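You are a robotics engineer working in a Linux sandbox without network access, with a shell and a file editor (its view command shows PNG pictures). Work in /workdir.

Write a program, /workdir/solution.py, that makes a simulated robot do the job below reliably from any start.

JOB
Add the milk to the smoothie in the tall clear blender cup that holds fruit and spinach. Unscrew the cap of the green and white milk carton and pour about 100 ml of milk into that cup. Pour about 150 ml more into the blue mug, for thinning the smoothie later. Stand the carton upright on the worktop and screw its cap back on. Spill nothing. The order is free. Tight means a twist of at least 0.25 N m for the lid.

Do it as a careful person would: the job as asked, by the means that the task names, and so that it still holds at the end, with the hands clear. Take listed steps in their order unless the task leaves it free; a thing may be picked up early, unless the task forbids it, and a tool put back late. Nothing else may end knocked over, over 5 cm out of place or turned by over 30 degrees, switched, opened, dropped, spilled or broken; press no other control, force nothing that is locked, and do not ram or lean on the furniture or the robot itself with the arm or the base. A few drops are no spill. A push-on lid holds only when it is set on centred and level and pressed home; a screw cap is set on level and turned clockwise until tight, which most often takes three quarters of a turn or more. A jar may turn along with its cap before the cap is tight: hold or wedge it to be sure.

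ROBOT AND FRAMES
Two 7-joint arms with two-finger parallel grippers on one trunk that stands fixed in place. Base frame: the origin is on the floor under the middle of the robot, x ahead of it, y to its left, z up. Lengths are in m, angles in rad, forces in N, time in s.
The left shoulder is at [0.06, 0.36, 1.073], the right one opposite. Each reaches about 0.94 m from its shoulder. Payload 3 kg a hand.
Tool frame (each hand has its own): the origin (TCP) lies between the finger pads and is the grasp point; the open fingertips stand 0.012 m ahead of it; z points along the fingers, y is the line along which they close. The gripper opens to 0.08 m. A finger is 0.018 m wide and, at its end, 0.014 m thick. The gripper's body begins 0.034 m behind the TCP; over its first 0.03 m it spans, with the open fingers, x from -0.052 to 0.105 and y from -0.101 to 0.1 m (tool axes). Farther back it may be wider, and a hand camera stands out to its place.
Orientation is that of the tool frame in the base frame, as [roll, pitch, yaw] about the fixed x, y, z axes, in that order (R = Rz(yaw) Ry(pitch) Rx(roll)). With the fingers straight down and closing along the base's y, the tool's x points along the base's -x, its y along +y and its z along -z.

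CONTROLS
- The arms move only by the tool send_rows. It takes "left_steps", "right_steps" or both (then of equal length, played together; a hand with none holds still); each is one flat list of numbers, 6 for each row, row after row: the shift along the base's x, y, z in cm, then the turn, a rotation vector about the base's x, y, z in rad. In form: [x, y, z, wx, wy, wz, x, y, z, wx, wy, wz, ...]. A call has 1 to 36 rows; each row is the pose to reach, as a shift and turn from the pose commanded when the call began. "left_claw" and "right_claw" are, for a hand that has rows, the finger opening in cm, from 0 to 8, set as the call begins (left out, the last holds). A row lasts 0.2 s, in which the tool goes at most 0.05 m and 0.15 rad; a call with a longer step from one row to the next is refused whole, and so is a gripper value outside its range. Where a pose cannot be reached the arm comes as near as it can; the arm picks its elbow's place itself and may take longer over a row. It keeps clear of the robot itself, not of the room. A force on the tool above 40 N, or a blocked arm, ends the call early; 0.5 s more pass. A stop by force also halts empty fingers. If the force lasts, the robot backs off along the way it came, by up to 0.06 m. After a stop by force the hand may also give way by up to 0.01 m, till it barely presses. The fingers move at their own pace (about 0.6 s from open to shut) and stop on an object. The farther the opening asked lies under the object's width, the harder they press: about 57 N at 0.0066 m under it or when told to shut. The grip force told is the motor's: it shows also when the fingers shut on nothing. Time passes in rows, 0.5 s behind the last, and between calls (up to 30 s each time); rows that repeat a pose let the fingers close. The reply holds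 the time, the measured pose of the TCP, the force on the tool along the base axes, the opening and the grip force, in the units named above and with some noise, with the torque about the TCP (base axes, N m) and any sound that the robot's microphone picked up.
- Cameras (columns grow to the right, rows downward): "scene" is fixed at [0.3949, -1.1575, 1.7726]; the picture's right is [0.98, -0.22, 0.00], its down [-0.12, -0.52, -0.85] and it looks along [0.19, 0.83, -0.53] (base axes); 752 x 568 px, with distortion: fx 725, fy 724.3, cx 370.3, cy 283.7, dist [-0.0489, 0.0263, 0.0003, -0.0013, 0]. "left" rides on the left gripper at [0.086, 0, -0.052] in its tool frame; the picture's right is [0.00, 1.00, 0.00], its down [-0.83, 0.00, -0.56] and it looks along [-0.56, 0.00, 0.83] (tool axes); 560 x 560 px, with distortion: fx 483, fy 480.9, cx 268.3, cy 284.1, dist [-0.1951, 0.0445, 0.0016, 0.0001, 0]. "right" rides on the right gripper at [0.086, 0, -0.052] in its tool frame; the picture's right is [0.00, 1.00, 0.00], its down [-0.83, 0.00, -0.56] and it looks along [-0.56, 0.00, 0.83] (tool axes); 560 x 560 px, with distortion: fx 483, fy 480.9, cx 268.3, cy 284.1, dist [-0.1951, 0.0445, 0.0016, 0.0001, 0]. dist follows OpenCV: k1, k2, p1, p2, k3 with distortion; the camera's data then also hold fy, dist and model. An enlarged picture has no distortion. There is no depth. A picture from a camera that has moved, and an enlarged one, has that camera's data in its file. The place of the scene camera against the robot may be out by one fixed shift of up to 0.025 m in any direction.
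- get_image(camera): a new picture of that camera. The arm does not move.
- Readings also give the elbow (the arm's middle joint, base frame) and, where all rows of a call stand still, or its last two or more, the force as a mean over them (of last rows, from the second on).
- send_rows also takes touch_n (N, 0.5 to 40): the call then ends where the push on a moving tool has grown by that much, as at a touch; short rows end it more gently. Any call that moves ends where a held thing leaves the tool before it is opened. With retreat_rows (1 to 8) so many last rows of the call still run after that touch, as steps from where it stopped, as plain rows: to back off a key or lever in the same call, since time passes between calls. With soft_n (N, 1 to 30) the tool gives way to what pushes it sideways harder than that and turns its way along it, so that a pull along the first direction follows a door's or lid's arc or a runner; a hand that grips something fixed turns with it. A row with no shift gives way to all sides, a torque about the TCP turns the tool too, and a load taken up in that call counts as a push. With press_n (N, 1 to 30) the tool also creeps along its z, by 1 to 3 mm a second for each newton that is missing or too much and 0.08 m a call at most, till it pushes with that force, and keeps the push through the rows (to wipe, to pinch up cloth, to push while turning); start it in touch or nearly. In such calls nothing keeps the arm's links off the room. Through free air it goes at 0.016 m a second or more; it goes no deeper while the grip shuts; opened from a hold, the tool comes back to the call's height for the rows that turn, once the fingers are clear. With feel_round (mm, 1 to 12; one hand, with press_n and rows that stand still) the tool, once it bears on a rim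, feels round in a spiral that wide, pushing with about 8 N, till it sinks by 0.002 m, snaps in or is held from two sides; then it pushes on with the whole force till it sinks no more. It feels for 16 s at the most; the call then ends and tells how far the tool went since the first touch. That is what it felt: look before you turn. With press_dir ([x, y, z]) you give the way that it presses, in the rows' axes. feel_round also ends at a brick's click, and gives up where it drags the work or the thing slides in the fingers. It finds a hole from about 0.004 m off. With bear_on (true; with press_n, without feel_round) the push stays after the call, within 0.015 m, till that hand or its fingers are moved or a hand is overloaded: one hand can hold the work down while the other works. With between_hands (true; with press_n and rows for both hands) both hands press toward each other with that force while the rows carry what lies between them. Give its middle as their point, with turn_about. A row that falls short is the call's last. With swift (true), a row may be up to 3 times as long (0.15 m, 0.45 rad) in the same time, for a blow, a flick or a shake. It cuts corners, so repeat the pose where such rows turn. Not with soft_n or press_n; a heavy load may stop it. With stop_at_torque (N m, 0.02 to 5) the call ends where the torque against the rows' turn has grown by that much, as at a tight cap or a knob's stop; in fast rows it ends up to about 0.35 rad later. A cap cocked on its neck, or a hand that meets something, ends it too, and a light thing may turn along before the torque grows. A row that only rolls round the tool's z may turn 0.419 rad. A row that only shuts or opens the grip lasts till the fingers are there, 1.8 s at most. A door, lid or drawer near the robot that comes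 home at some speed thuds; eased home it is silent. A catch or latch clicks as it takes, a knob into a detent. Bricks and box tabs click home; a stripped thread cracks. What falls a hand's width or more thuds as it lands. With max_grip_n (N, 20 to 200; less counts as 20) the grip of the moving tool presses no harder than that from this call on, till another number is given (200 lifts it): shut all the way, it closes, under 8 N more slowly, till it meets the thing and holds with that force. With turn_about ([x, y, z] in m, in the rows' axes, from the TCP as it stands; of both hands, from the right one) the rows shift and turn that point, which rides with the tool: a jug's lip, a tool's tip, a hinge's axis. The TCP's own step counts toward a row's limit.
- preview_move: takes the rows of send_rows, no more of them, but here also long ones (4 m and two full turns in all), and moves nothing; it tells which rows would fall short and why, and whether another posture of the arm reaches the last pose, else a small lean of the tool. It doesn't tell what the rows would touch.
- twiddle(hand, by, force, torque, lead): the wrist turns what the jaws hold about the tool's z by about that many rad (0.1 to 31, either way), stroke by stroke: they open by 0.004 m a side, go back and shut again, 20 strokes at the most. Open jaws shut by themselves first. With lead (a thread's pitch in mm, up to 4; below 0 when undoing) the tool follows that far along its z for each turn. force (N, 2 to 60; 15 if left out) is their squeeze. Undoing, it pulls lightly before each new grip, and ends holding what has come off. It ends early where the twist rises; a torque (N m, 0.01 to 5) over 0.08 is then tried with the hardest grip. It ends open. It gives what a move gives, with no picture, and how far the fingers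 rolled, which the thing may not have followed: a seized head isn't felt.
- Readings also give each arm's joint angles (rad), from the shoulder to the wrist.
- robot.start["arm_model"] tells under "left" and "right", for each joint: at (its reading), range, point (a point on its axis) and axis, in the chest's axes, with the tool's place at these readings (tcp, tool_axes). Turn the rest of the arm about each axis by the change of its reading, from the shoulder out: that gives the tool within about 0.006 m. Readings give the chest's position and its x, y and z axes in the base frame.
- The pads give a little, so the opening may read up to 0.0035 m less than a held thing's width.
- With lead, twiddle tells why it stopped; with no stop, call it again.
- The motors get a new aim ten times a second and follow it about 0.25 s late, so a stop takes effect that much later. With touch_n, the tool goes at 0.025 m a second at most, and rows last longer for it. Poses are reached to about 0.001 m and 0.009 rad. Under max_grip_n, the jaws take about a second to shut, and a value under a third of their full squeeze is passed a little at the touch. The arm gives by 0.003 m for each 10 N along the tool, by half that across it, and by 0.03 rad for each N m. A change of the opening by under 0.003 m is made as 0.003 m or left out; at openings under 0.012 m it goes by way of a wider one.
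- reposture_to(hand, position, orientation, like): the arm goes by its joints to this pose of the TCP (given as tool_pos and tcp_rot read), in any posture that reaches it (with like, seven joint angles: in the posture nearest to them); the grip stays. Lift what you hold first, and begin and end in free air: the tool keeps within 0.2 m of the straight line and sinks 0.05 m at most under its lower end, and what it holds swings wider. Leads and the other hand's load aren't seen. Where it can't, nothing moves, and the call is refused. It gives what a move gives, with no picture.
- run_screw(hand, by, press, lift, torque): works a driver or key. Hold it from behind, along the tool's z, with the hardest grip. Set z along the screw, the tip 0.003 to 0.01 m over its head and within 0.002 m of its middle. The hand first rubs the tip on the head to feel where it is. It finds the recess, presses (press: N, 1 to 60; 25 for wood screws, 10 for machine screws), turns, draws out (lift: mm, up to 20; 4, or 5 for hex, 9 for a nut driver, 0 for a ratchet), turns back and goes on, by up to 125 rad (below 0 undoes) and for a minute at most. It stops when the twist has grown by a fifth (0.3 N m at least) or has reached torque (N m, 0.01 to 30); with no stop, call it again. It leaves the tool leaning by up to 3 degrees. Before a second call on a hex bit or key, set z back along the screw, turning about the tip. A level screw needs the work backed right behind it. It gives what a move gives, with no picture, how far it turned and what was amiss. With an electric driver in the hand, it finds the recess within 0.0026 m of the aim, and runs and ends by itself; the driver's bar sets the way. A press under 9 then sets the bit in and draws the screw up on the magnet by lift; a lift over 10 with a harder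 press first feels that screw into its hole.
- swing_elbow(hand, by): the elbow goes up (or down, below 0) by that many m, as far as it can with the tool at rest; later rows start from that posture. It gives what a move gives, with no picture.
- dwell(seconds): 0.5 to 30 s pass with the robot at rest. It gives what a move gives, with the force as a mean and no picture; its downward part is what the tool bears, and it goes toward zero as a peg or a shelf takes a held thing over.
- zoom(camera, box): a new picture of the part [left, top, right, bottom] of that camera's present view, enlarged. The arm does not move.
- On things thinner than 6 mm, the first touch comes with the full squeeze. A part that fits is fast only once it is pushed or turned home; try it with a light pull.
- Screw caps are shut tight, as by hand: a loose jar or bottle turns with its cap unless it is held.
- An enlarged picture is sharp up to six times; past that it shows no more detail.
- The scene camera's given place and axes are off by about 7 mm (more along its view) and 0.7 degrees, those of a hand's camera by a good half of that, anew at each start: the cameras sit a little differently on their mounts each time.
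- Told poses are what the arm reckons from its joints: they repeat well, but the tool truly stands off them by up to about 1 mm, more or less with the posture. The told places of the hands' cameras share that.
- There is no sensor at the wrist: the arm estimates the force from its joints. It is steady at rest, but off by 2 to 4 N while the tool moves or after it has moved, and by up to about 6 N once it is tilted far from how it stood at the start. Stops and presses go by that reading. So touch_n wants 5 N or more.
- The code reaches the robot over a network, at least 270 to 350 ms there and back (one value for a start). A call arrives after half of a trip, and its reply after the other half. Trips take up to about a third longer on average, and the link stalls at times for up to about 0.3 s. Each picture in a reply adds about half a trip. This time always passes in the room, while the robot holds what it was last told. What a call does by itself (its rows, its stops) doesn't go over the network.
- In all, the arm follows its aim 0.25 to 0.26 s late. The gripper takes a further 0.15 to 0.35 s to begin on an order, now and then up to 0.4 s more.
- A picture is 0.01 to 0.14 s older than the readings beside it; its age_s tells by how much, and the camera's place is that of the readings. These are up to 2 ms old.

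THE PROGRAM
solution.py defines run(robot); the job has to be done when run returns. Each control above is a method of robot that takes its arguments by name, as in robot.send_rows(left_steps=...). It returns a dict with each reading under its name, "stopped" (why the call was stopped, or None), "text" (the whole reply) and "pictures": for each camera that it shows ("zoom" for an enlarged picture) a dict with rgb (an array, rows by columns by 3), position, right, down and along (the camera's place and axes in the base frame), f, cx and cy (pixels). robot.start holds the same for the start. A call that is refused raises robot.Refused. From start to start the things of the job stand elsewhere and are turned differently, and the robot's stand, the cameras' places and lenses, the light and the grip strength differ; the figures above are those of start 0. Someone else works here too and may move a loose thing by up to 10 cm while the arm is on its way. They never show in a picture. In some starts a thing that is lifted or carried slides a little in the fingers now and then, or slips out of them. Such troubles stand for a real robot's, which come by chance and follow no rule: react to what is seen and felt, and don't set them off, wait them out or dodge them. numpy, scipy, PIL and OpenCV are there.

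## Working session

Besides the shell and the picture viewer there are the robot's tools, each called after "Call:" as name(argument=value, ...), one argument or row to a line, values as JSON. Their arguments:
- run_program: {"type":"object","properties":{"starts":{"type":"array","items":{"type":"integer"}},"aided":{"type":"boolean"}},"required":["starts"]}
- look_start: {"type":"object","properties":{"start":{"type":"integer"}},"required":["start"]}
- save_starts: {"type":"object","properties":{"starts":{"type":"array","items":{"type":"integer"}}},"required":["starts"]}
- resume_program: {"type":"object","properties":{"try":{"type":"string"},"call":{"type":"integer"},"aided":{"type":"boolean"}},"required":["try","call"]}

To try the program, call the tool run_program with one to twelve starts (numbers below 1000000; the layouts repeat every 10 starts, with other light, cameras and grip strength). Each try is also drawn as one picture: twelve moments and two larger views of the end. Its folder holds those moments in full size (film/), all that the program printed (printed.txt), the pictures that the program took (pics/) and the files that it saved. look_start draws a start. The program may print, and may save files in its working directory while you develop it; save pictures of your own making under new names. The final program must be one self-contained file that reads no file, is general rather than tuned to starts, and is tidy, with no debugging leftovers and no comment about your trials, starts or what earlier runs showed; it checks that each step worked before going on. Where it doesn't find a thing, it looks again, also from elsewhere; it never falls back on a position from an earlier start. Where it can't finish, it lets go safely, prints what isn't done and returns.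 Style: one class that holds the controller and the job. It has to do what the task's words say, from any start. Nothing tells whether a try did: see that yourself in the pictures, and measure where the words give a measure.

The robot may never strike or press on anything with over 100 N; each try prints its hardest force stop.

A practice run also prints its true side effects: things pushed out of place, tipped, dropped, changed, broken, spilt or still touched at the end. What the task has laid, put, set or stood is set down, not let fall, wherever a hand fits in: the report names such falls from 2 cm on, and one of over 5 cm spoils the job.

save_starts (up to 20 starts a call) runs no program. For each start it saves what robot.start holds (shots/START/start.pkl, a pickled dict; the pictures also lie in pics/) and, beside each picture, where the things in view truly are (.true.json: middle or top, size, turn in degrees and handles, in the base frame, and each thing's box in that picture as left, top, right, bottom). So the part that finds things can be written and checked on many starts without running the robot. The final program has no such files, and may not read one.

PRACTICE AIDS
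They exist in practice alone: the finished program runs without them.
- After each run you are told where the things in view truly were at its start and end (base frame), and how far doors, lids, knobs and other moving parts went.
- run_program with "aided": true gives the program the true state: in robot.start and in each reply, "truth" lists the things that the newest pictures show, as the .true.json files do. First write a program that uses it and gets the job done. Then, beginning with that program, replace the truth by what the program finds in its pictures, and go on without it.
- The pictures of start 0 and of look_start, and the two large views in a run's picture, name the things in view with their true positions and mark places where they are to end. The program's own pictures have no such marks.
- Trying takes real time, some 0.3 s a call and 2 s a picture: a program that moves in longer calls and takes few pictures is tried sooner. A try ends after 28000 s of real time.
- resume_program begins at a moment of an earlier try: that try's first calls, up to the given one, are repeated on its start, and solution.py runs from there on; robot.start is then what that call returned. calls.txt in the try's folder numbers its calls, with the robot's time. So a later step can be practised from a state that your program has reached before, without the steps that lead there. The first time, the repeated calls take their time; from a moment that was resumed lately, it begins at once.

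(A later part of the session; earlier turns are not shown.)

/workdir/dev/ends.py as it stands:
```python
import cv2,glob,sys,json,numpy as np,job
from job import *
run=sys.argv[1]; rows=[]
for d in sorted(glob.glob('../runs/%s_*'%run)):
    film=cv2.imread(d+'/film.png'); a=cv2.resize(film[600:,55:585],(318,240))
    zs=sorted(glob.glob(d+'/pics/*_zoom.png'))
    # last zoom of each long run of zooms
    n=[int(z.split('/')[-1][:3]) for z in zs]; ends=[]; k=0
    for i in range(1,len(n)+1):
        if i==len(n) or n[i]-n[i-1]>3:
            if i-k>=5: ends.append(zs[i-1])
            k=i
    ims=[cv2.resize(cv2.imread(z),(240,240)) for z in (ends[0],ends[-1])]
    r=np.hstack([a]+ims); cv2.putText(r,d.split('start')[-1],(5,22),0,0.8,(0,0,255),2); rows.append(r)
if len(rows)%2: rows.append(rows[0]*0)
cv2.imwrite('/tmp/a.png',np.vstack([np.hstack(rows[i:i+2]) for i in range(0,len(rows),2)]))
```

Call:
run_program(
  starts=[130,131,132,133,134,135,136,137,138,139,143,144],
)

```text
start 130: the program ran to its end; ended at 379 s after 171 calls; force stops 0; side effects: none; picture: runs/024_start130/film.png
truly, at the start (base frame, m): milk carton middle [0.634, -0.488, 1.016], turned -69.0 degrees; tall blender cup middle [0.856, -0.002, 0.969], turned -75.0 degrees; mug middle [0.602, 0.237, 0.947], turned 173.0 degrees; worktop top [0.86, -0.14, 0.9], turned -90.0 degrees; lid middle [0.634, -0.488, 1.131], turned -69.0 degrees; spinach leaf middle [0.859, -0.005, 1.008], turned 46.0 degrees
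truly, at the end (base frame, m): milk carton middle [0.569, 0.0, 1.016], turned 0.0 degrees; tall blender cup middle [0.856, -0.002, 0.969], turned -75.0 degrees; mug middle [0.602, 0.237, 0.947], turned 173.0 degrees; worktop top [0.86, -0.14, 0.9], turned -90.0 degrees; lid middle [0.569, 0.0, 1.131], turned 90.0 degrees
truly, parts that move: pulse key slides from 0 (shut) to 4 (open) mm: -0 at the start, -0 to -0 on the way, -0 at the end; honey lid turns from 0 (shut) to 165 (open) degrees: 123.2 at the start, 123.2 to 123.2 on the way, 123.2 at the end; speed dial turns from 0 (shut) to 110 (open) degrees: 0 at the start, 0 to 0 on the way, 0 at the end; safety collar slides from 0 (shut) to 2 (open) mm: -0 at the start, -0 to -0 on the way, -0 at the end; kitchen scale tare button slides from 0 (shut) to 2 (open) mm: -0 at the start, -0 to -0 on the way, -0 at the end; top drawer slides from 0 (shut) to 615 (open) mm: 0 at the start, 0 to 0 on the way, 0 at the end
Done: about 100 ml of 100 ml of milk went into the cup.
Done: about 149 ml of 150 ml of milk went into the mug.
The carton is closed.

start 131: the program ran to its end; ended at 361 s after 164 calls; force stops 0; side effects: none; picture: runs/024_start131/film.png
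truly, at the start (base frame, m): milk carton middle [0.691, -0.01, 1.016], turned -154.0 degrees; tall blender cup middle [0.856, 0.049, 0.969], turned -75.0 degrees; mug middle [0.67, 0.264, 0.947], turned 65.0 degrees; worktop top [0.86, -0.09, 0.9], turned -90.0 degrees; lid middle [0.691, -0.01, 1.131], turned -154.0 degrees
truly, at the end (base frame, m): milk carton middle [0.565, -0.004, 1.016], turned 179.0 degrees; tall blender cup middle [0.856, 0.049, 0.969], turned -75.0 degrees; mug middle [0.67, 0.264, 0.947], turned 65.0 degrees; worktop top [0.86, -0.09, 0.9], turned -90.0 degrees; lid middle [0.565, -0.004, 1.131], turned -91.0 degrees
truly, parts that move: pulse key slides from 0 (shut) to 4 (open) mm: -0 at the start, -0 to -0 on the way, -0 at the end; speed dial turns from 0 (shut) to 110 (open) degrees: 0 at the start, 0 to 0 on the way, 0 at the end; safety collar slides from 0 (shut) to 2 (open) mm: -0 at the start, -0 to -0 on the way, -0 at the end; honey lid turns from 0 (shut) to 165 (open) degrees: 123.2 at the start, 123.2 to 123.2 on the way, 123.2 at the end; kitchen scale tare button slides from 0 (shut) to 2 (open) mm: -0 at the start, -0 to -0 on the way, -0 at the end; top drawer slides from 0 (shut) to 615 (open) mm: 0 at the start, 0 to 0 on the way, 0 at the end
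Done: about 99 ml of 100 ml of milk went into the cup.
Done: about 150 ml of 150 ml of milk went into the mug.
The carton is closed.

start 132: the program ran to its end; ended at 377 s after 159 calls; force stops 0; side effects: none; picture: runs/024_start132/film.png
truly, at the start (base frame, m): milk carton middle [0.634, -0.011, 1.016], turned 57.0 degrees; tall blender cup middle [0.806, 0.099, 0.969], turned -75.0 degrees; mug middle [0.575, 0.43, 0.947], turned 18.0 degrees; worktop top [0.81, -0.04, 0.9], turned -90.0 degrees; lid middle [0.634, -0.011, 1.131], turned 57.0 degrees
truly, at the end (base frame, m): milk carton middle [0.574, -0.009, 1.016], turned 0.0 degrees; tall blender cup middle [0.806, 0.099, 0.969], turned -75.0 degrees; mug middle [0.575, 0.43, 0.947], turned 18.0 degrees; worktop top [0.81, -0.04, 0.9], turned -90.0 degrees; lid middle [0.574, -0.009, 1.131], turned 89.0 degrees
truly, parts that move: speed dial turns from 0 (shut) to 110 (open) degrees: 0 at the start, 0 to 0 on the way, 0 at the end; kitchen scale tare button slides from 0 (shut) to 2 (open) mm: -0 at the start, -0 to -0 on the way, -0 at the end
Done: about 99 ml of 100 ml of milk went into the cup.
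Done: about 150 ml of 150 ml of milk went into the mug.
The carton is closed.

start 133: the program ran to its end; ended at 334 s after 159 calls; force stops 0; side effects: none; picture: runs/024_start133/film.png
truly, at the start (base frame, m): milk carton middle [0.679, -0.092, 1.016], turned 26.0 degrees; tall blender cup middle [0.806, -0.001, 0.969], turned -75.0 degrees; mug middle [0.59, 0.08, 0.947], turned 75.0 degrees; worktop top [0.81, -0.14, 0.9], turned -90.0 degrees; lid middle [0.679, -0.092, 1.131], turned 26.0 degrees
truly, at the end (base frame, m): milk carton middle [0.541, -0.079, 1.016], turned 1.0 degrees; tall blender cup middle [0.806, -0.001, 0.969], turned -74.0 degrees; mug middle [0.59, 0.08, 0.947], turned 75.0 degrees; worktop top [0.81, -0.14, 0.9], turned -90.0 degrees; lid middle [0.541, -0.079, 1.131], turned 89.0 degrees
truly, parts that move: pulse key slides from 0 (shut) to 4 (open) mm: -0 at the start, -0 to -0 on the way, -0 at the end; speed dial turns from 0 (shut) to 110 (open) degrees: 0 at the start, 0 to 0 on the way, 0 at the end; honey lid turns from 0 (shut) to 165 (open) degrees: 123.2 at the start, 123.2 to 123.2 on the way, 123.2 at the end; kitchen scale tare button slides from 0 (shut) to 2 (open) mm: -0 at the start, -0 to -0 on the way, -0 at the end
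Done: about 101 ml of 100 ml of milk went into the cup.
Done: about 151 ml of 150 ml of milk went into the mug.
The carton is closed.

start 134: the program ran to its end; ended at 442 s after 194 calls; force stops 0; side effects: none; picture: runs/024_start134/film.png
truly, at the start (base frame, m): milk carton middle [0.64, -0.408, 1.016], turned -39.0 degrees; tall blender cup middle [0.906, 0.049, 0.969], turned -75.0 degrees; mug middle [0.685, -0.02, 0.947], turned 5.0 degrees; worktop top [0.91, -0.09, 0.9], turned -90.0 degrees; lid middle [0.64, -0.408, 1.131], turned -39.0 degrees
truly, at the end (base frame, m): milk carton middle [0.584, -0.094, 1.016], turned 0.0 degrees; tall blender cup middle [0.906, 0.049, 0.969], turned -75.0 degrees; mug middle [0.685, -0.02, 0.947], turned 6.0 degrees; worktop top [0.91, -0.09, 0.9], turned -90.0 degrees; lid middle [0.584, -0.094, 1.131], turned 89.0 degrees
truly, parts that move: honey lid turns from 0 (shut) to 165 (open) degrees: 123.2 at the start, 123.2 to 123.2 on the way, 123.2 at the end; pulse key slides from 0 (shut) to 4 (open) mm: -0 at the start, -0 to -0 on the way, -0 at the end; speed dial turns from 0 (shut) to 110 (open) degrees: 0 at the start, 0 to 0 on the way, 0 at the end; safety collar slides from 0 (shut) to 2 (open) mm: -0 at the start, -0 to -0 on the way, -0 at the end; kitchen scale tare button slides from 0 (shut) to 2 (open) mm: -0 at the start, -0 to -0 on the way, -0 at the end; top drawer slides from 0 (shut) to 615 (open) mm: 0 at the start, 0 to 0 on the way, 0 at the end
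Done: about 100 ml of 100 ml of milk went into the cup.
Done: about 151 ml of 150 ml of milk went into the mug.
The carton is closed.

start 135: the program ran to its end; ended at 355 s after 151 calls; force stops 0; side effects: none; picture: runs/024_start135/film.png
truly, at the start (base frame, m): milk carton middle [0.56, -0.295, 1.016], turned -170.0 degrees; tall blender cup middle [0.856, 0.049, 0.969], turned -75.0 degrees; mug middle [0.566, 0.334, 0.947], turned 157.0 degrees; worktop top [0.86, -0.09, 0.9], turned -90.0 degrees; lid middle [0.56, -0.295, 1.131], turned -170.0 degrees
truly, at the end (base frame, m): milk carton middle [0.572, -0.004, 1.016], turned -178.0 degrees; tall blender cup middle [0.856, 0.049, 0.969], turned -74.0 degrees; mug middle [0.566, 0.334, 0.947], turned 157.0 degrees; worktop top [0.86, -0.09, 0.9], turned -90.0 degrees; lid middle [0.572, -0.004, 1.131], turned -90.0 degrees
truly, parts that move: pulse key slides from 0 (shut) to 4 (open) mm: -0 at the start, -0 to -0 on the way, -0 at the end; honey lid turns from 0 (shut) to 165 (open) degrees: 123.2 at the start, 123.2 to 123.2 on the way, 123.2 at the end; kitchen scale tare button slides from 0 (shut) to 2 (open) mm: -0 at the start, -0 to -0 on the way, -0 at the end; safety collar slides from 0 (shut) to 2 (open) mm: -0 at the start, -0 to -0 on the way, -0 at the end
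Done: about 102 ml of 100 ml of milk went into the cup.
Done: about 150 ml of 150 ml of milk went into the mug.
The carton is closed.

start 136: the program ran to its end; ended at 428 s after 186 calls; force stops 0; side effects: none; picture: runs/024_start136/film.png
truly, at the start (base frame, m): milk carton middle [0.522, -0.236, 1.016], turned -101.0 degrees; tall blender cup middle [0.856, 0.099, 0.969], turned -75.0 degrees; mug middle [0.611, 0.283, 0.947], turned 27.0 degrees; worktop top [0.86, -0.04, 0.9], turned -90.0 degrees; lid middle [0.522, -0.236, 1.131], turned -101.0 degrees
truly, at the end (base frame, m): milk carton middle [0.566, -0.014, 1.016], turned 0.0 degrees; tall blender cup middle [0.856, 0.099, 0.969], turned -75.0 degrees; mug middle [0.611, 0.283, 0.947], turned 27.0 degrees; worktop top [0.86, -0.04, 0.9], turned -90.0 degrees; lid middle [0.566, -0.014, 1.131], turned 89.0 degrees
truly, parts that move: honey lid turns from 0 (shut) to 165 (open) degrees: 123.2 at the start, 123.2 to 123.2 on the way, 123.2 at the end; pulse key slides from 0 (shut) to 4 (open) mm: -0 at the start, -0 to -0 on the way, -0 at the end; speed dial turns from 0 (shut) to 110 (open) degrees: 0 at the start, 0 to 0 on the way, 0 at the end; safety collar slides from 0 (shut) to 2 (open) mm: -0 at the start, -0 to -0 on the way, -0 at the end; top drawer slides from 0 (shut) to 615 (open) mm: 0 at the start, 0 to 0 on the way, 0 at the end
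Done: about 99 ml of 100 ml of milk went into the cup.
Done: about 149 ml of 150 ml of milk went into the mug.
The carton is closed.

start 137: the program ran to its end; ended at 353 s after 154 calls; force stops 0; side effects: none; picture: runs/024_start137/film.png
truly, at the start (base frame, m): milk carton middle [0.73, -0.347, 1.016], turned 21.0 degrees; tall blender cup middle [0.906, -0.001, 0.969], turned -75.0 degrees; mug middle [0.63, 0.272, 0.947], turned -59.0 degrees; worktop top [0.91, -0.14, 0.9], turned -90.0 degrees; lid middle [0.73, -0.347, 1.131], turned 21.0 degrees
truly, at the end (base frame, m): milk carton middle [0.598, -0.005, 1.016], turned 1.0 degrees; tall blender cup middle [0.906, -0.001, 0.969], turned -75.0 degrees; mug middle [0.63, 0.272, 0.947], turned -59.0 degrees; worktop top [0.91, -0.14, 0.9], turned -90.0 degrees; lid middle [0.598, -0.005, 1.131], turned 89.0 degrees
truly, parts that move: speed dial turns from 0 (shut) to 110 (open) degrees: 0 at the start, 0 to 0 on the way, 0 at the end; pulse key slides from 0 (shut) to 4 (open) mm: -0 at the start, -0 to -0 on the way, -0 at the end; honey lid turns from 0 (shut) to 165 (open) degrees: 123.2 at the start, 123.2 to 123.2 on the way, 123.2 at the end; safety collar slides from 0 (shut) to 2 (open) mm: -0 at the start, -0 to -0 on the way, -0 at the end; kitchen scale tare button slides from 0 (shut) to 2 (open) mm: -0 at the start, -0 to -0 on the way, -0 at the end
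Done: about 99 ml of 100 ml of milk went into the cup.
Done: about 150 ml of 150 ml of milk went into the mug.
The carton is closed.

start 138: the program ran to its end; ended at 375 s after 166 calls; force stops 0; side effects: none; picture: runs/024_start138/film.png
truly, at the start (base frame, m): milk carton middle [0.739, -0.186, 1.016], turned 37.0 degrees; tall blender cup middle [0.856, 0.048, 0.969], turned -75.0 degrees; mug middle [0.54, 0.308, 0.947], turned -58.0 degrees; worktop top [0.86, -0.09, 0.9], turned -90.0 degrees; lid middle [0.739, -0.186, 1.131], turned 37.0 degrees; spinach leaf middle [0.809, -0.37, 0.931], turned -75.0 degrees; spinach leaf middle [0.819, -0.35, 0.927], turned -127.0 degrees; spinach leaf middle [0.809, -0.364, 0.918], turned -97.0 degrees; spinach leaf middle [0.813, -0.39, 0.922], turned -39.0 degrees; spinach bowl middle [0.835, -0.37, 0.934], turned -90.0 degrees; spinach leaf middle [0.836, -0.348, 0.922], turned 178.0 degrees; spinach leaf middle [0.831, -0.398, 0.928], turned 30.0 degrees; spinach leaf middle [0.853, -0.345, 0.93], turned 160.0 degrees; spinach leaf middle [0.849, -0.384, 0.935], turned 79.0 degrees
truly, at the end (base frame, m): milk carton middle [0.567, -0.013, 1.016], turned 0.0 degrees; tall blender cup middle [0.856, 0.048, 0.969], turned -75.0 degrees; mug middle [0.54, 0.308, 0.947], turned -58.0 degrees; worktop top [0.86, -0.09, 0.9], turned -90.0 degrees; lid middle [0.567, -0.013, 1.131], turned 89.0 degrees
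truly, parts that move: speed dial turns from 0 (shut) to 110 (open) degrees: 0 at the start, 0 to 0 on the way, 0 at the end; pulse key slides from 0 (shut) to 4 (open) mm: -0 at the start, -0 to -0 on the way, -0 at the end; honey lid turns from 0 (shut) to 165 (open) degrees: 123.2 at the start, 123.2 to 123.2 on the way, 123.2 at the end; kitchen scale tare button slides from 0 (shut) to 2 (open) mm: -0 at the start, -0 to -0 on the way, -0 at the end; safety collar slides from 0 (shut) to 2 (open) mm: -0 at the start, -0 to -0 on the way, -0 at the end
Done: about 100 ml of 100 ml of milk went into the cup.
Done: about 150 ml of 150 ml of milk went into the mug.
The carton is closed.

start 139: the program ran to its end; ended at 338 s after 147 calls; force stops 0; side effects: none; picture: runs/024_start139/film.png
truly, at the start (base frame, m): milk carton middle [0.635, -0.213, 1.016], turned 84.0 degrees; tall blender cup middle [0.856, 0.048, 0.969], turned -75.0 degrees; mug middle [0.627, 0.307, 0.947], turned 65.0 degrees; worktop top [0.86, -0.09, 0.9], turned -90.0 degrees; lid middle [0.635, -0.213, 1.131], turned 84.0 degrees; spinach leaf middle [0.844, 0.054, 1.0], turned -81.0 degrees; spinach leaf middle [0.859, 0.045, 1.008], turned 46.0 degrees; spinach leaf middle [0.856, 0.073, 1.0], turned 31.0 degrees; spinach leaf middle [0.843, 0.047, 0.987], turned 86.0 degrees; spinach leaf middle [0.855, 0.066, 0.995], turned 1.0 degrees; spinach leaf middle [0.859, 0.029, 1.006], turned -41.0 degrees; spinach leaf middle [0.865, 0.04, 0.996], turned -179.0 degrees; spinach leaf middle [0.871, 0.053, 0.994], turned -117.0 degrees; spinach leaf middle [0.874, 0.034, 1.005], turned -7.0 degrees
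truly, at the end (base frame, m): milk carton middle [0.567, -0.001, 1.016], turned 179.0 degrees; tall blender cup middle [0.856, 0.048, 0.969], turned -75.0 degrees; mug middle [0.627, 0.307, 0.947], turned 65.0 degrees; worktop top [0.86, -0.09, 0.9], turned -90.0 degrees; lid middle [0.567, -0.001, 1.131], turned -92.0 degrees
truly, parts that move: pulse key slides from 0 (shut) to 4 (open) mm: -0 at the start, -0 to -0 on the way, -0 at the end; kitchen scale tare button slides from 0 (shut) to 2 (open) mm: -0 at the start, -0 to -0 on the way, -0 at the end
Done: about 100 ml of 100 ml of milk went into the cup.
Done: about 149 ml of 150 ml of milk went into the mug.
The carton is closed.

start 143: the program ran to its end; ended at 393 s after 183 calls; force stops 0; side effects: none; picture: runs/024_start143/film.png
truly, at the start (base frame, m): milk carton middle [0.679, -0.092, 1.016], turned 26.0 degrees; tall blender cup middle [0.806, -0.001, 0.969], turned -75.0 degrees; mug middle [0.59, 0.08, 0.947], turned 75.0 degrees; worktop top [0.81, -0.14, 0.9], turned -90.0 degrees; lid middle [0.679, -0.092, 1.131], turned 26.0 degrees; spinach leaf middle [0.804, 0.028, 0.999], turned 20.0 degrees; spinach leaf middle [0.806, 0.024, 1.0], turned 31.0 degrees; spinach leaf middle [0.794, 0.004, 1.0], turned -81.0 degrees; spinach leaf middle [0.805, 0.016, 0.995], turned 1.0 degrees; spinach leaf middle [0.809, -0.005, 1.008], turned 46.0 degrees; spinach leaf middle [0.809, -0.02, 1.006], turned -41.0 degrees; spinach leaf middle [0.834, 0.007, 0.995], turned 117.0 degrees; spinach leaf middle [0.829, -0.003, 1.005], turned 87.0 degrees; spinach leaf middle [0.824, -0.016, 1.005], turned -7.0 degrees; kitchen scale tare button middle [0.85,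 0.299, 0.919], slid to -0.0 (shut 0.0, open 0.002); kitchen scale middle [0.795, 0.385, 0.909], turned 0.0 degrees
truly, at the end (base frame, m): milk carton middle [0.552, -0.08, 1.016], turned 1.0 degrees; tall blender cup middle [0.806, -0.001, 0.969], turned -75.0 degrees; mug middle [0.59, 0.08, 0.947], turned 75.0 degrees; worktop top [0.81, -0.14, 0.9], turned -90.0 degrees; lid middle [0.552, -0.08, 1.131], turned 89.0 degrees
truly, parts that move: kitchen scale tare button slides from 0 (shut) to 2 (open) mm: -0 at the start, -0 to -0 on the way, -0 at the end; pulse key slides from 0 (shut) to 4 (open) mm: -0 at the start, -0 to -0 on the way, -0 at the end; speed dial turns from 0 (shut) to 110 (open) degrees: 0 at the start, 0 to 0 on the way, 0 at the end; honey lid turns from 0 (shut) to 165 (open) degrees: 123.2 at the start, 123.2 to 123.2 on the way, 123.2 at the end
Done: about 101 ml of 100 ml of milk went into the cup.
Done: about 148 ml of 150 ml of milk went into the mug.
The carton is closed.

start 144: the program ran to its end; ended at 345 s after 151 calls; force stops 0; side effects: none; picture: runs/024_start144/film.png
truly, at the start (base frame, m): milk carton middle [0.64, -0.408, 1.016], turned -39.0 degrees; tall blender cup middle [0.906, 0.049, 0.969], turned -75.0 degrees; mug middle [0.685, -0.02, 0.947], turned 5.0 degrees; worktop top [0.91, -0.09, 0.9], turned -90.0 degrees; lid middle [0.64, -0.408, 1.131], turned -39.0 degrees
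truly, at the end (base frame, m): milk carton middle [0.589, -0.088, 1.016], turned 0.0 degrees; tall blender cup middle [0.906, 0.049, 0.969], turned -75.0 degrees; mug middle [0.685, -0.02, 0.947], turned 5.0 degrees; worktop top [0.91, -0.09, 0.9], turned -90.0 degrees; lid middle [0.589, -0.088, 1.131], turned 89.0 degrees
truly, parts that move: honey lid turns from 0 (shut) to 165 (open) degrees: 123.2 at the start, 123.2 to 123.2 on the way, 123.2 at the end; pulse key slides from 0 (shut) to 4 (open) mm: -0 at the start, -0 to -0 on the way, -0 at the end; speed dial turns from 0 (shut) to 110 (open) degrees: 0 at the start, 0 to 0 on the way, 0 at the end; safety collar slides from 0 (shut) to 2 (open) mm: -0 at the start, -0 to -0 on the way, -0 at the end; drive coupling turns from 0 (shut) to 360 (open) degrees: -0 at the start, -0 to -0 on the way, -0 at the end; kitchen scale tare button slides from 0 (shut) to 2 (open) mm: -0 at the start, -0 to -0 on the way, -0 at the end; top drawer slides from 0 (shut) to 615 (open) mm: 0 at the start, 0 to 0 on the way, 0 at the end
Done: about 100 ml of 100 ml of milk went into the cup.
Done: about 148 ml of 150 ml of milk went into the mug.
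The carton is closed.
```

```bash
cd /workdir; cmp dev/job.py solution.py && echo same; cd dev; python3 ends.py 024; ls /workdir; ls /workdir/*024* 2>/dev/null | head -40
```

```text
same
dev
mont.py
pics
runs
shots
solution.py
start0
```

View /tmp/a.png

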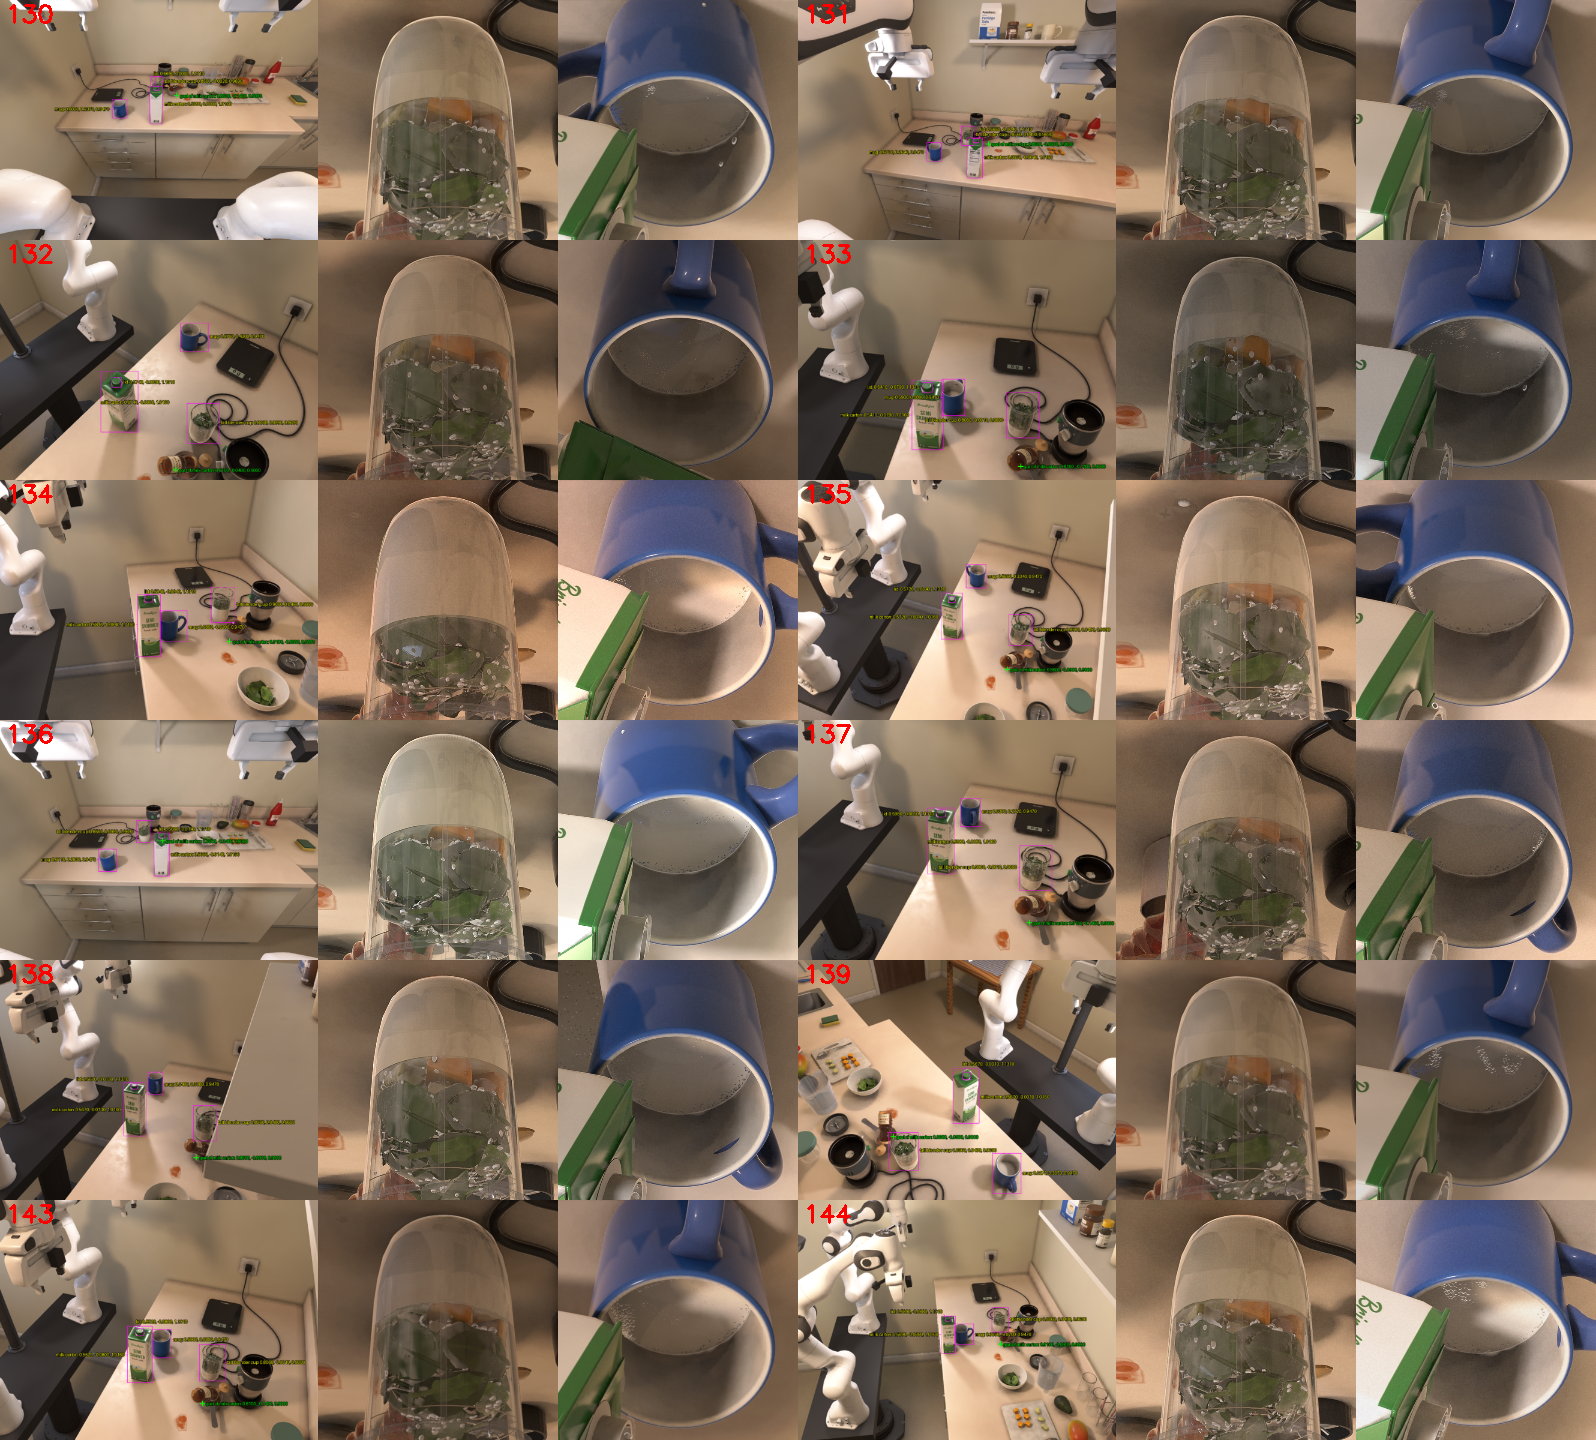

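```bash
cd /workdir; ls runs | grep 024; cat dev/ends.py; for s in 134 136 143; do d=$(ls -d runs/024*$s* 2>/dev/null | head -1); echo "== $d"; ls $d; cat $d/printed.txt | head -40; done
```

```text
024_start130
024_start131
024_start132
024_start133
024_start134
024_start135
024_start136
024_start137
024_start138
024_start139
024_start143
024_start144
import cv2,glob,sys,json,numpy as np,job
from job import *
run=sys.argv[1]; rows=[]
for d in sorted(glob.glob('../runs/%s_*'%run)):
    film=cv2.imread(d+'/film.png'); a=cv2.resize(film[600:,55:585],(318,240))
    zs=sorted(glob.glob(d+'/pics/*_zoom.png'))
    # last zoom of each long run of zooms
    n=[int(z.split('/')[-1][:3]) for z in zs]; ends=[]; k=0
    for i in range(1,len(n)+1):
        if i==len(n) or n[i]-n[i-1]>3:
            if i-k>=5: ends.append(zs[i-1])
            k=i
    ims=[cv2.resize(cv2.imread(z),(240,240)) for z in (ends[0],ends[-1])]
    r=np.hstack([a]+ims); cv2.putText(r,d.split('start')[-1],(5,22),0,0.8,(0,0,255),2); rows.append(r)
if len(rows)%2: rows.append(rows[0]*0)
cv2.imwrite('/tmp/a.png',np.vstack([np.hstack(rows[i:i+2]) for i in range(0,len(rows),2)]))
== runs/024_start134
calls.txt
film
film.png
pics
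printed.txt
solution.py
Done: about 100 ml of 100 ml of milk went into the cup.
Done: about 151 ml of 150 ml of milk went into the mug.
The carton is closed.
== runs/024_start136
calls.txt
film
film.png
pics
printed.txt
solution.py
Done: about 99 ml of 100 ml of milk went into the cup.
Done: about 149 ml of 150 ml of milk went into the mug.
The carton is closed.
== runs/024_start143
calls.txt
film
film.png
pics
printed.txt
solution.py
Done: about 101 ml of 100 ml of milk went into the cup.
Done: about 148 ml of 150 ml of milk went into the mug.
The carton is closed.
```

```bash
cd /workdir/runs; for d in 024_*; do echo "$d calls=$(wc -l < $d/calls.txt) pics=$(ls $d/pics/*.png | wc -l) zoom=$(ls $d/pics/*zoom.png | wc -l)"; done; head -5 024_start134/calls.txt; echo; cut -c1-150 024_start134/calls.txt | awk '{printf "%s | ", $0} NR%3==0{print ""}' | head -80
```

```text
024_start130 calls=171 pics=79 zoom=29
024_start131 calls=164 pics=78 zoom=33
024_start132 calls=159 pics=73 zoom=27
024_start133 calls=159 pics=77 zoom=35
024_start134 calls=194 pics=92 zoom=33
024_start135 calls=151 pics=71 zoom=26
024_start136 calls=186 pics=88 zoom=36
024_start137 calls=154 pics=73 zoom=28
024_start138 calls=166 pics=78 zoom=29
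024_start139 calls=147 pics=71 zoom=30
024_start143 calls=183 pics=85 zoom=29
024_start144 calls=151 pics=73 zoom=31
1 2.1 s send_rows
2 2.5 s get_image
3 3.9 s send_rows
4 6.1 s send_rows
5 6.4 s get_image

1 2.1 s send_rows | 2 2.5 s get_image | 3 3.9 s send_rows | 
4 6.1 s send_rows | 5 6.4 s get_image | 6 10.2 s send_rows | 
7 10.6 s get_image | 8 15.2 s send_rows | 9 15.5 s get_image | 
10 17.3 s send_rows | 11 17.6 s get_image | 12 19.1 s send_rows | 
13 19.4 s get_image | 14 23.4 s send_rows | 15 25.8 s send_rows | 
16 26.1 s get_image | 17 26.6 s get_image | 18 28.7 s send_rows | 
19 29.1 s get_image | 20 43.0 s send_rows | 21 43.4 s get_image | 
22 47.0 s send_rows | 23 49.3 s send_rows | 24 50.7 s send_rows | 
25 51.8 s send_rows | 26 56.2 s send_rows | 27 60.6 s send_rows | 
28 64.9 s send_rows | 29 65.2 s get_image | 30 69.9 s send_rows | 
31 70.2 s get_image | 32 72.0 s send_rows | 33 72.4 s get_image | 
34 74.3 s send_rows | 35 74.6 s get_image | 36 78.7 s send_rows | 
37 81.0 s send_rows | 38 81.4 s get_image | 39 81.9 s get_image | 
40 83.9 s send_rows | 41 85.9 s send_rows | 42 88.0 s send_rows | 
43 120.5 s twiddle | 44 122.4 s send_rows | 45 125.8 s send_rows | 
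46 126.2 s get_image | 47 127.0 s get_image | 48 127.5 s zoom | 
49 132.1 s send_rows | 50 132.4 s get_image | 51 133.0 s zoom | 
52 136.8 s send_rows | 53 137.2 s get_image | 54 137.7 s zoom | 
55 142.2 s send_rows | 56 142.6 s get_image | 57 146.4 s send_rows | 
58 146.8 s get_image | 59 156.2 s send_rows | 60 156.5 s get_image | 
61 160.5 s send_rows | 62 160.9 s get_image | 63 163.8 s send_rows | 
64 164.1 s get_image | 65 174.0 s send_rows | 66 174.3 s get_image | 
67 175.6 s send_rows | 68 182.2 s send_rows | 69 188.1 s send_rows | 
70 193.3 s send_rows | 71 193.6 s get_image | 72 195.2 s send_rows | 
73 197.7 s send_rows | 74 198.7 s send_rows | 75 199.1 s get_image | 
76 200.9 s send_rows | 77 201.3 s get_image | 78 205.3 s send_rows | 
79 207.6 s send_rows | 80 207.9 s get_image | 81 208.4 s get_image | 
82 213.2 s send_rows | 83 213.6 s get_image | 84 214.1 s zoom | 
85 218.0 s send_rows | 86 218.3 s get_image | 87 218.9 s zoom | 
88 223.3 s send_rows | 89 223.7 s get_image | 90 227.6 s send_rows | 
91 227.9 s get_image | 92 240.8 s send_rows | 93 241.1 s get_image | 
94 241.6 s get_image | 95 242.2 s get_image | 96 242.7 s zoom | 
97 248.5 s send_rows | 98 248.8 s zoom | 99 250.5 s send_rows | 
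100 250.8 s zoom | 101 252.2 s send_rows | 102 252.6 s zoom | 
103 253.8 s send_rows | 104 254.1 s zoom | 105 255.4 s send_rows | 
106 255.7 s zoom | 107 256.9 s send_rows | 108 257.3 s zoom | 
109 258.5 s send_rows | 110 258.8 s zoom | 111 260.0 s send_rows | 
112 260.4 s zoom | 113 261.6 s send_rows | 114 261.9 s zoom | 
115 263.2 s send_rows | 116 263.5 s zoom | 117 265.9 s send_rows | 
118 266.3 s zoom | 119 267.9 s send_rows | 120 268.2 s get_image | 
121 284.9 s send_rows | 122 285.3 s get_image | 123 288.6 s send_rows | 
124 293.8 s send_rows | 125 294.1 s get_image | 126 296.0 s send_rows | 
127 298.4 s send_rows | 128 299.5 s send_rows | 129 299.8 s get_image | 
130 301.5 s send_rows | 131 301.8 s get_image | 132 305.9 s send_rows | 
133 308.0 s send_rows | 134 308.3 s get_image | 135 308.9 s get_image | 
136 313.7 s send_rows | 137 314.0 s get_image | 138 314.6 s zoom | 
139 316.4 s send_rows | 140 316.8 s get_image | 141 321.4 s send_rows | 
142 321.7 s get_image | 143 322.2 s get_image | 144 322.8 s zoom | 
145 323.4 s get_image | 146 323.9 s zoom | 147 331.1 s send_rows | 
148 331.4 s zoom | 149 332.7 s send_rows | 150 333.0 s zoom | 
151 334.2 s send_rows | 152 334.6 s zoom | 153 335.8 s send_rows | 
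154 336.1 s zoom | 155 337.4 s send_rows | 156 337.7 s zoom | 
157 338.9 s send_rows | 158 339.3 s zoom | 159 340.5 s send_rows | 
160 340.8 s zoom | 161 342.0 s send_rows | 162 342.4 s zoom | 
163 343.6 s send_rows | 164 343.9 s zoom | 165 345.2 s send_rows | 
166 345.5 s zoom | 167 346.8 s send_rows | 168 347.1 s zoom | 
169 349.4 s send_rows | 170 349.7 s zoom | 171 351.3 s send_rows | 
172 351.7 s get_image | 173 358.1 s send_rows | 174 358.4 s get_image | 
175 362.2 s send_rows | 176 366.4 s send_rows | 177 366.7 s get_image | 
178 368.2 s send_rows | 179 368.5 s get_image | 180 369.3 s get_image | 
181 369.9 s zoom | 182 372.3 s send_rows | 183 390.1 s send_rows | 
184 417.9 s twiddle | 185 419.6 s send_rows | 186 422.4 s send_rows | 
187 422.8 s get_image | 188 424.5 s send_rows | 189 426.9 s send_rows | 
190 431.0 s send_rows | 191 435.6 s send_rows | 192 439.9 s send_rows | 
193 441.3 s send_rows | 194 442.3 s send_rows | 
```

```bash
cd /workdir; wc solution.py; awk 'length>120' solution.py | wc -l; grep -nE "open\(|truth|imwrite|np\.save|pickle|start [0-9]|trial|TODO|DEBUG|debug" solution.py; grep -nE "^class |^def |^    def " solution.py
```

```text
 1416  8457 71764 solution.py
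0
57:def unit(angle):
62:def at(xy, z):
66:def turn(vector):
70:def turn_between(first, second):
74:def gap(first, second):
79:def pose_gap(first, second):
84:def nearest_face(yaw, heading):
89:def pointing_down(yaw):
94:def pointing_level(yaw, roll=0.0):
99:def shifted(pose, shift):
103:def backed(pose, distance):
107:def placed(pose, points):
111:def room_to_slide(pose):
117:def wedge_angle(width):
123:def nearest_of(poses, pose):
128:def lattice(boxes, step=0.014):
134:def plane(centre, half, step, z):
141:def lift_needed(points, obstacles, margin=0.01):
150:def raised_clear(poses, points, obstacles, slope=0.8):
161:def between(poses, marks, where):
170:def kept_volume(tilt):
178:def outflow(excess):
183:def drained(milk, gains, tilts):
190:def tilt_course(start, pause, rows):
198:def project(pic, points):
213:def sample(pic, layer, points, outside=np.nan):
224:def camera_axes(pic):
228:def remounted(pic, error):
235:def channels(pic, blur=0.7):
239:def ramp(value, low, high):
243:def peak(profiles, offsets):
253:def facing_wall(pic, centres, radius, heights, spread):
262:def fit_circle(response, guess, z, radii, search, floor):
285:def find_edge(pic):
294:def greenness(pic):
299:def square_top(pic, centre, half, step=0.002):
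316:def paleness(pic):
322:def find_collar(pic, guess):
327:    def white_to_green(centre, spokes, radii):
335:def square_yaw(pic, xy, yaw):
355:def find_carton(pic, guess, half=0.16):
364:def fit_mount(views):
370:    def misfits(v):
383:def shows_flap(pic, xy, yaw):
391:def same_view(before, after, box):
400:def cap_misfit(pic, guess):
405:    def green_to_white(centre, spokes, radii):
413:def fit_cap(pic, pose, lying=False):
430:    def misfits(v):
439:def spot_cap(pic, centre, half):
450:def find_lying_cap(pic, guess):
462:def mug_blue(pic):
467:def mug_scores(pic, grid):
475:def share(pic, layer, grid, radius, heights, spread):
480:def cup_scores(pic, grid):
492:def cup_side_scores(pic, grid):
503:def spot_vessel(pic, name, centre, half, step):
511:def find_rim(pic, name, guess):
516:    def white_to_blue(centre, spokes, radii):
520:    def dark_line(centre, spokes, radii):
531:def handle_heading(pic, xy):
544:def cup_level(pic, xy):
554:def mug_level(pic, xy):
570:class MilkJob:
573:    def __init__(self, robot):
596:    def call(self, control, **arguments):
601:    def pose(self, hand):
605:    def send(self, hand, poses, **options):
615:    def glide(self, hand, *waypoints, step=0.035, swing=0.11, **options):
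628:    def travel(self, hand, *waypoints, **options):
640:    def set_claw(self, hand, opening, **options):
643:    def holds(self, hand, width, tolerance):
647:    def stretch(self, hand, pose):
653:    def heading(self, hand, xy):
656:    def over(self, hand, point, standoff, yaw, lean_toward=None):
665:    def looking_at(self, hand, point, azimuth, elevation, distance):
675:    def picture(self, hand, corrected=True):
679:    def enlargement(self, hand, pic, point, half):
687:    def go_to_lookout(self, hand, number=0):
693:    def scan(self, hand, names):
717:    def search(self, names, hands):
729:    def glance(self, hand):
738:    def sight_carton(self, hand):
764:    def obstacles(self):
770:    def carton_points(self, xy, yaw):
774:    def side_pose(self, xy, yaw, standoff=0.0):
777:    def choose_spot(self, yaws):
798:    def pour_path(self, name, yaw):
810:    def choose_view(self, name, yaw):
828:    def choose_pour(self, name):
843:    def holds_carton(self):
849:    def grip_carton(self):
855:    def grips_as_before(self):
858:    def sits_fast(self, passed):
867:    def lift(self, *waypoints):
872:    def carry(self, *waypoints):
884:    def lower_carton(self, height):
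890:    def carry_by_top(self, aside=False):
918:    def side_route(self):
924:    def on_spot(self):
928:    def close_from_side(self):
939:    def note_grip(self):
946:    def release_carton(self):
952:    def hold_from_side(self):
965:    def withdraw(self):
971:    def take_carton(self):
983:    def stand_carton(self, way):
1010:    def holds_cap(self, hand="left"):
1013:    def cap_pose(self, rise=0.0):
1017:    def hover(self):
1024:    def look_at_neck(self):
1028:    def held_cap(self):
1033:    def unscrew(self):
1056:    def set_cap_on(self):
1077:    def screw_on(self):
1104:    def standing_things(self):
1108:    def move_clear(self, hand, pose):
1113:    def cap_grasp(self, hand, xy, lean, rooms=(0.025, 0.015, 0.007)):
1125:    def pick_up_cap(self, hands):
1147:    def put_cap_down(self, lean=0.0, next_hand="left"):
1162:    def pass_cap(self):
1182:    def stand_aside(self):
1192:    def fetch_cap(self):
1211:    def move_watcher(self, pose):
1219:    def measure_vessel(self, name):
1234:    def drift(self, name):
1244:    def watch(self, name):
1262:    def roll(self):
1267:    def start_guesses(self, name):
1276:    def reweigh(self, name, misses):
1282:    def tip(self, name, path, rolls):
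1293:    def read_level(self, name, pic):
1301:    def next_rolls(self, name, path, pause):
1325:    def meter(self, name, path):
1344:    def mug_near_way(self):
1348:    def serve(self, name):
1366:    def open_carton(self):
1371:    def free_right_hand(self):
1385:    def free_left_hand(self):
1392:    def attempt(self, step, *arguments):
1401:    def run(self):
1414:def run(robot):
```

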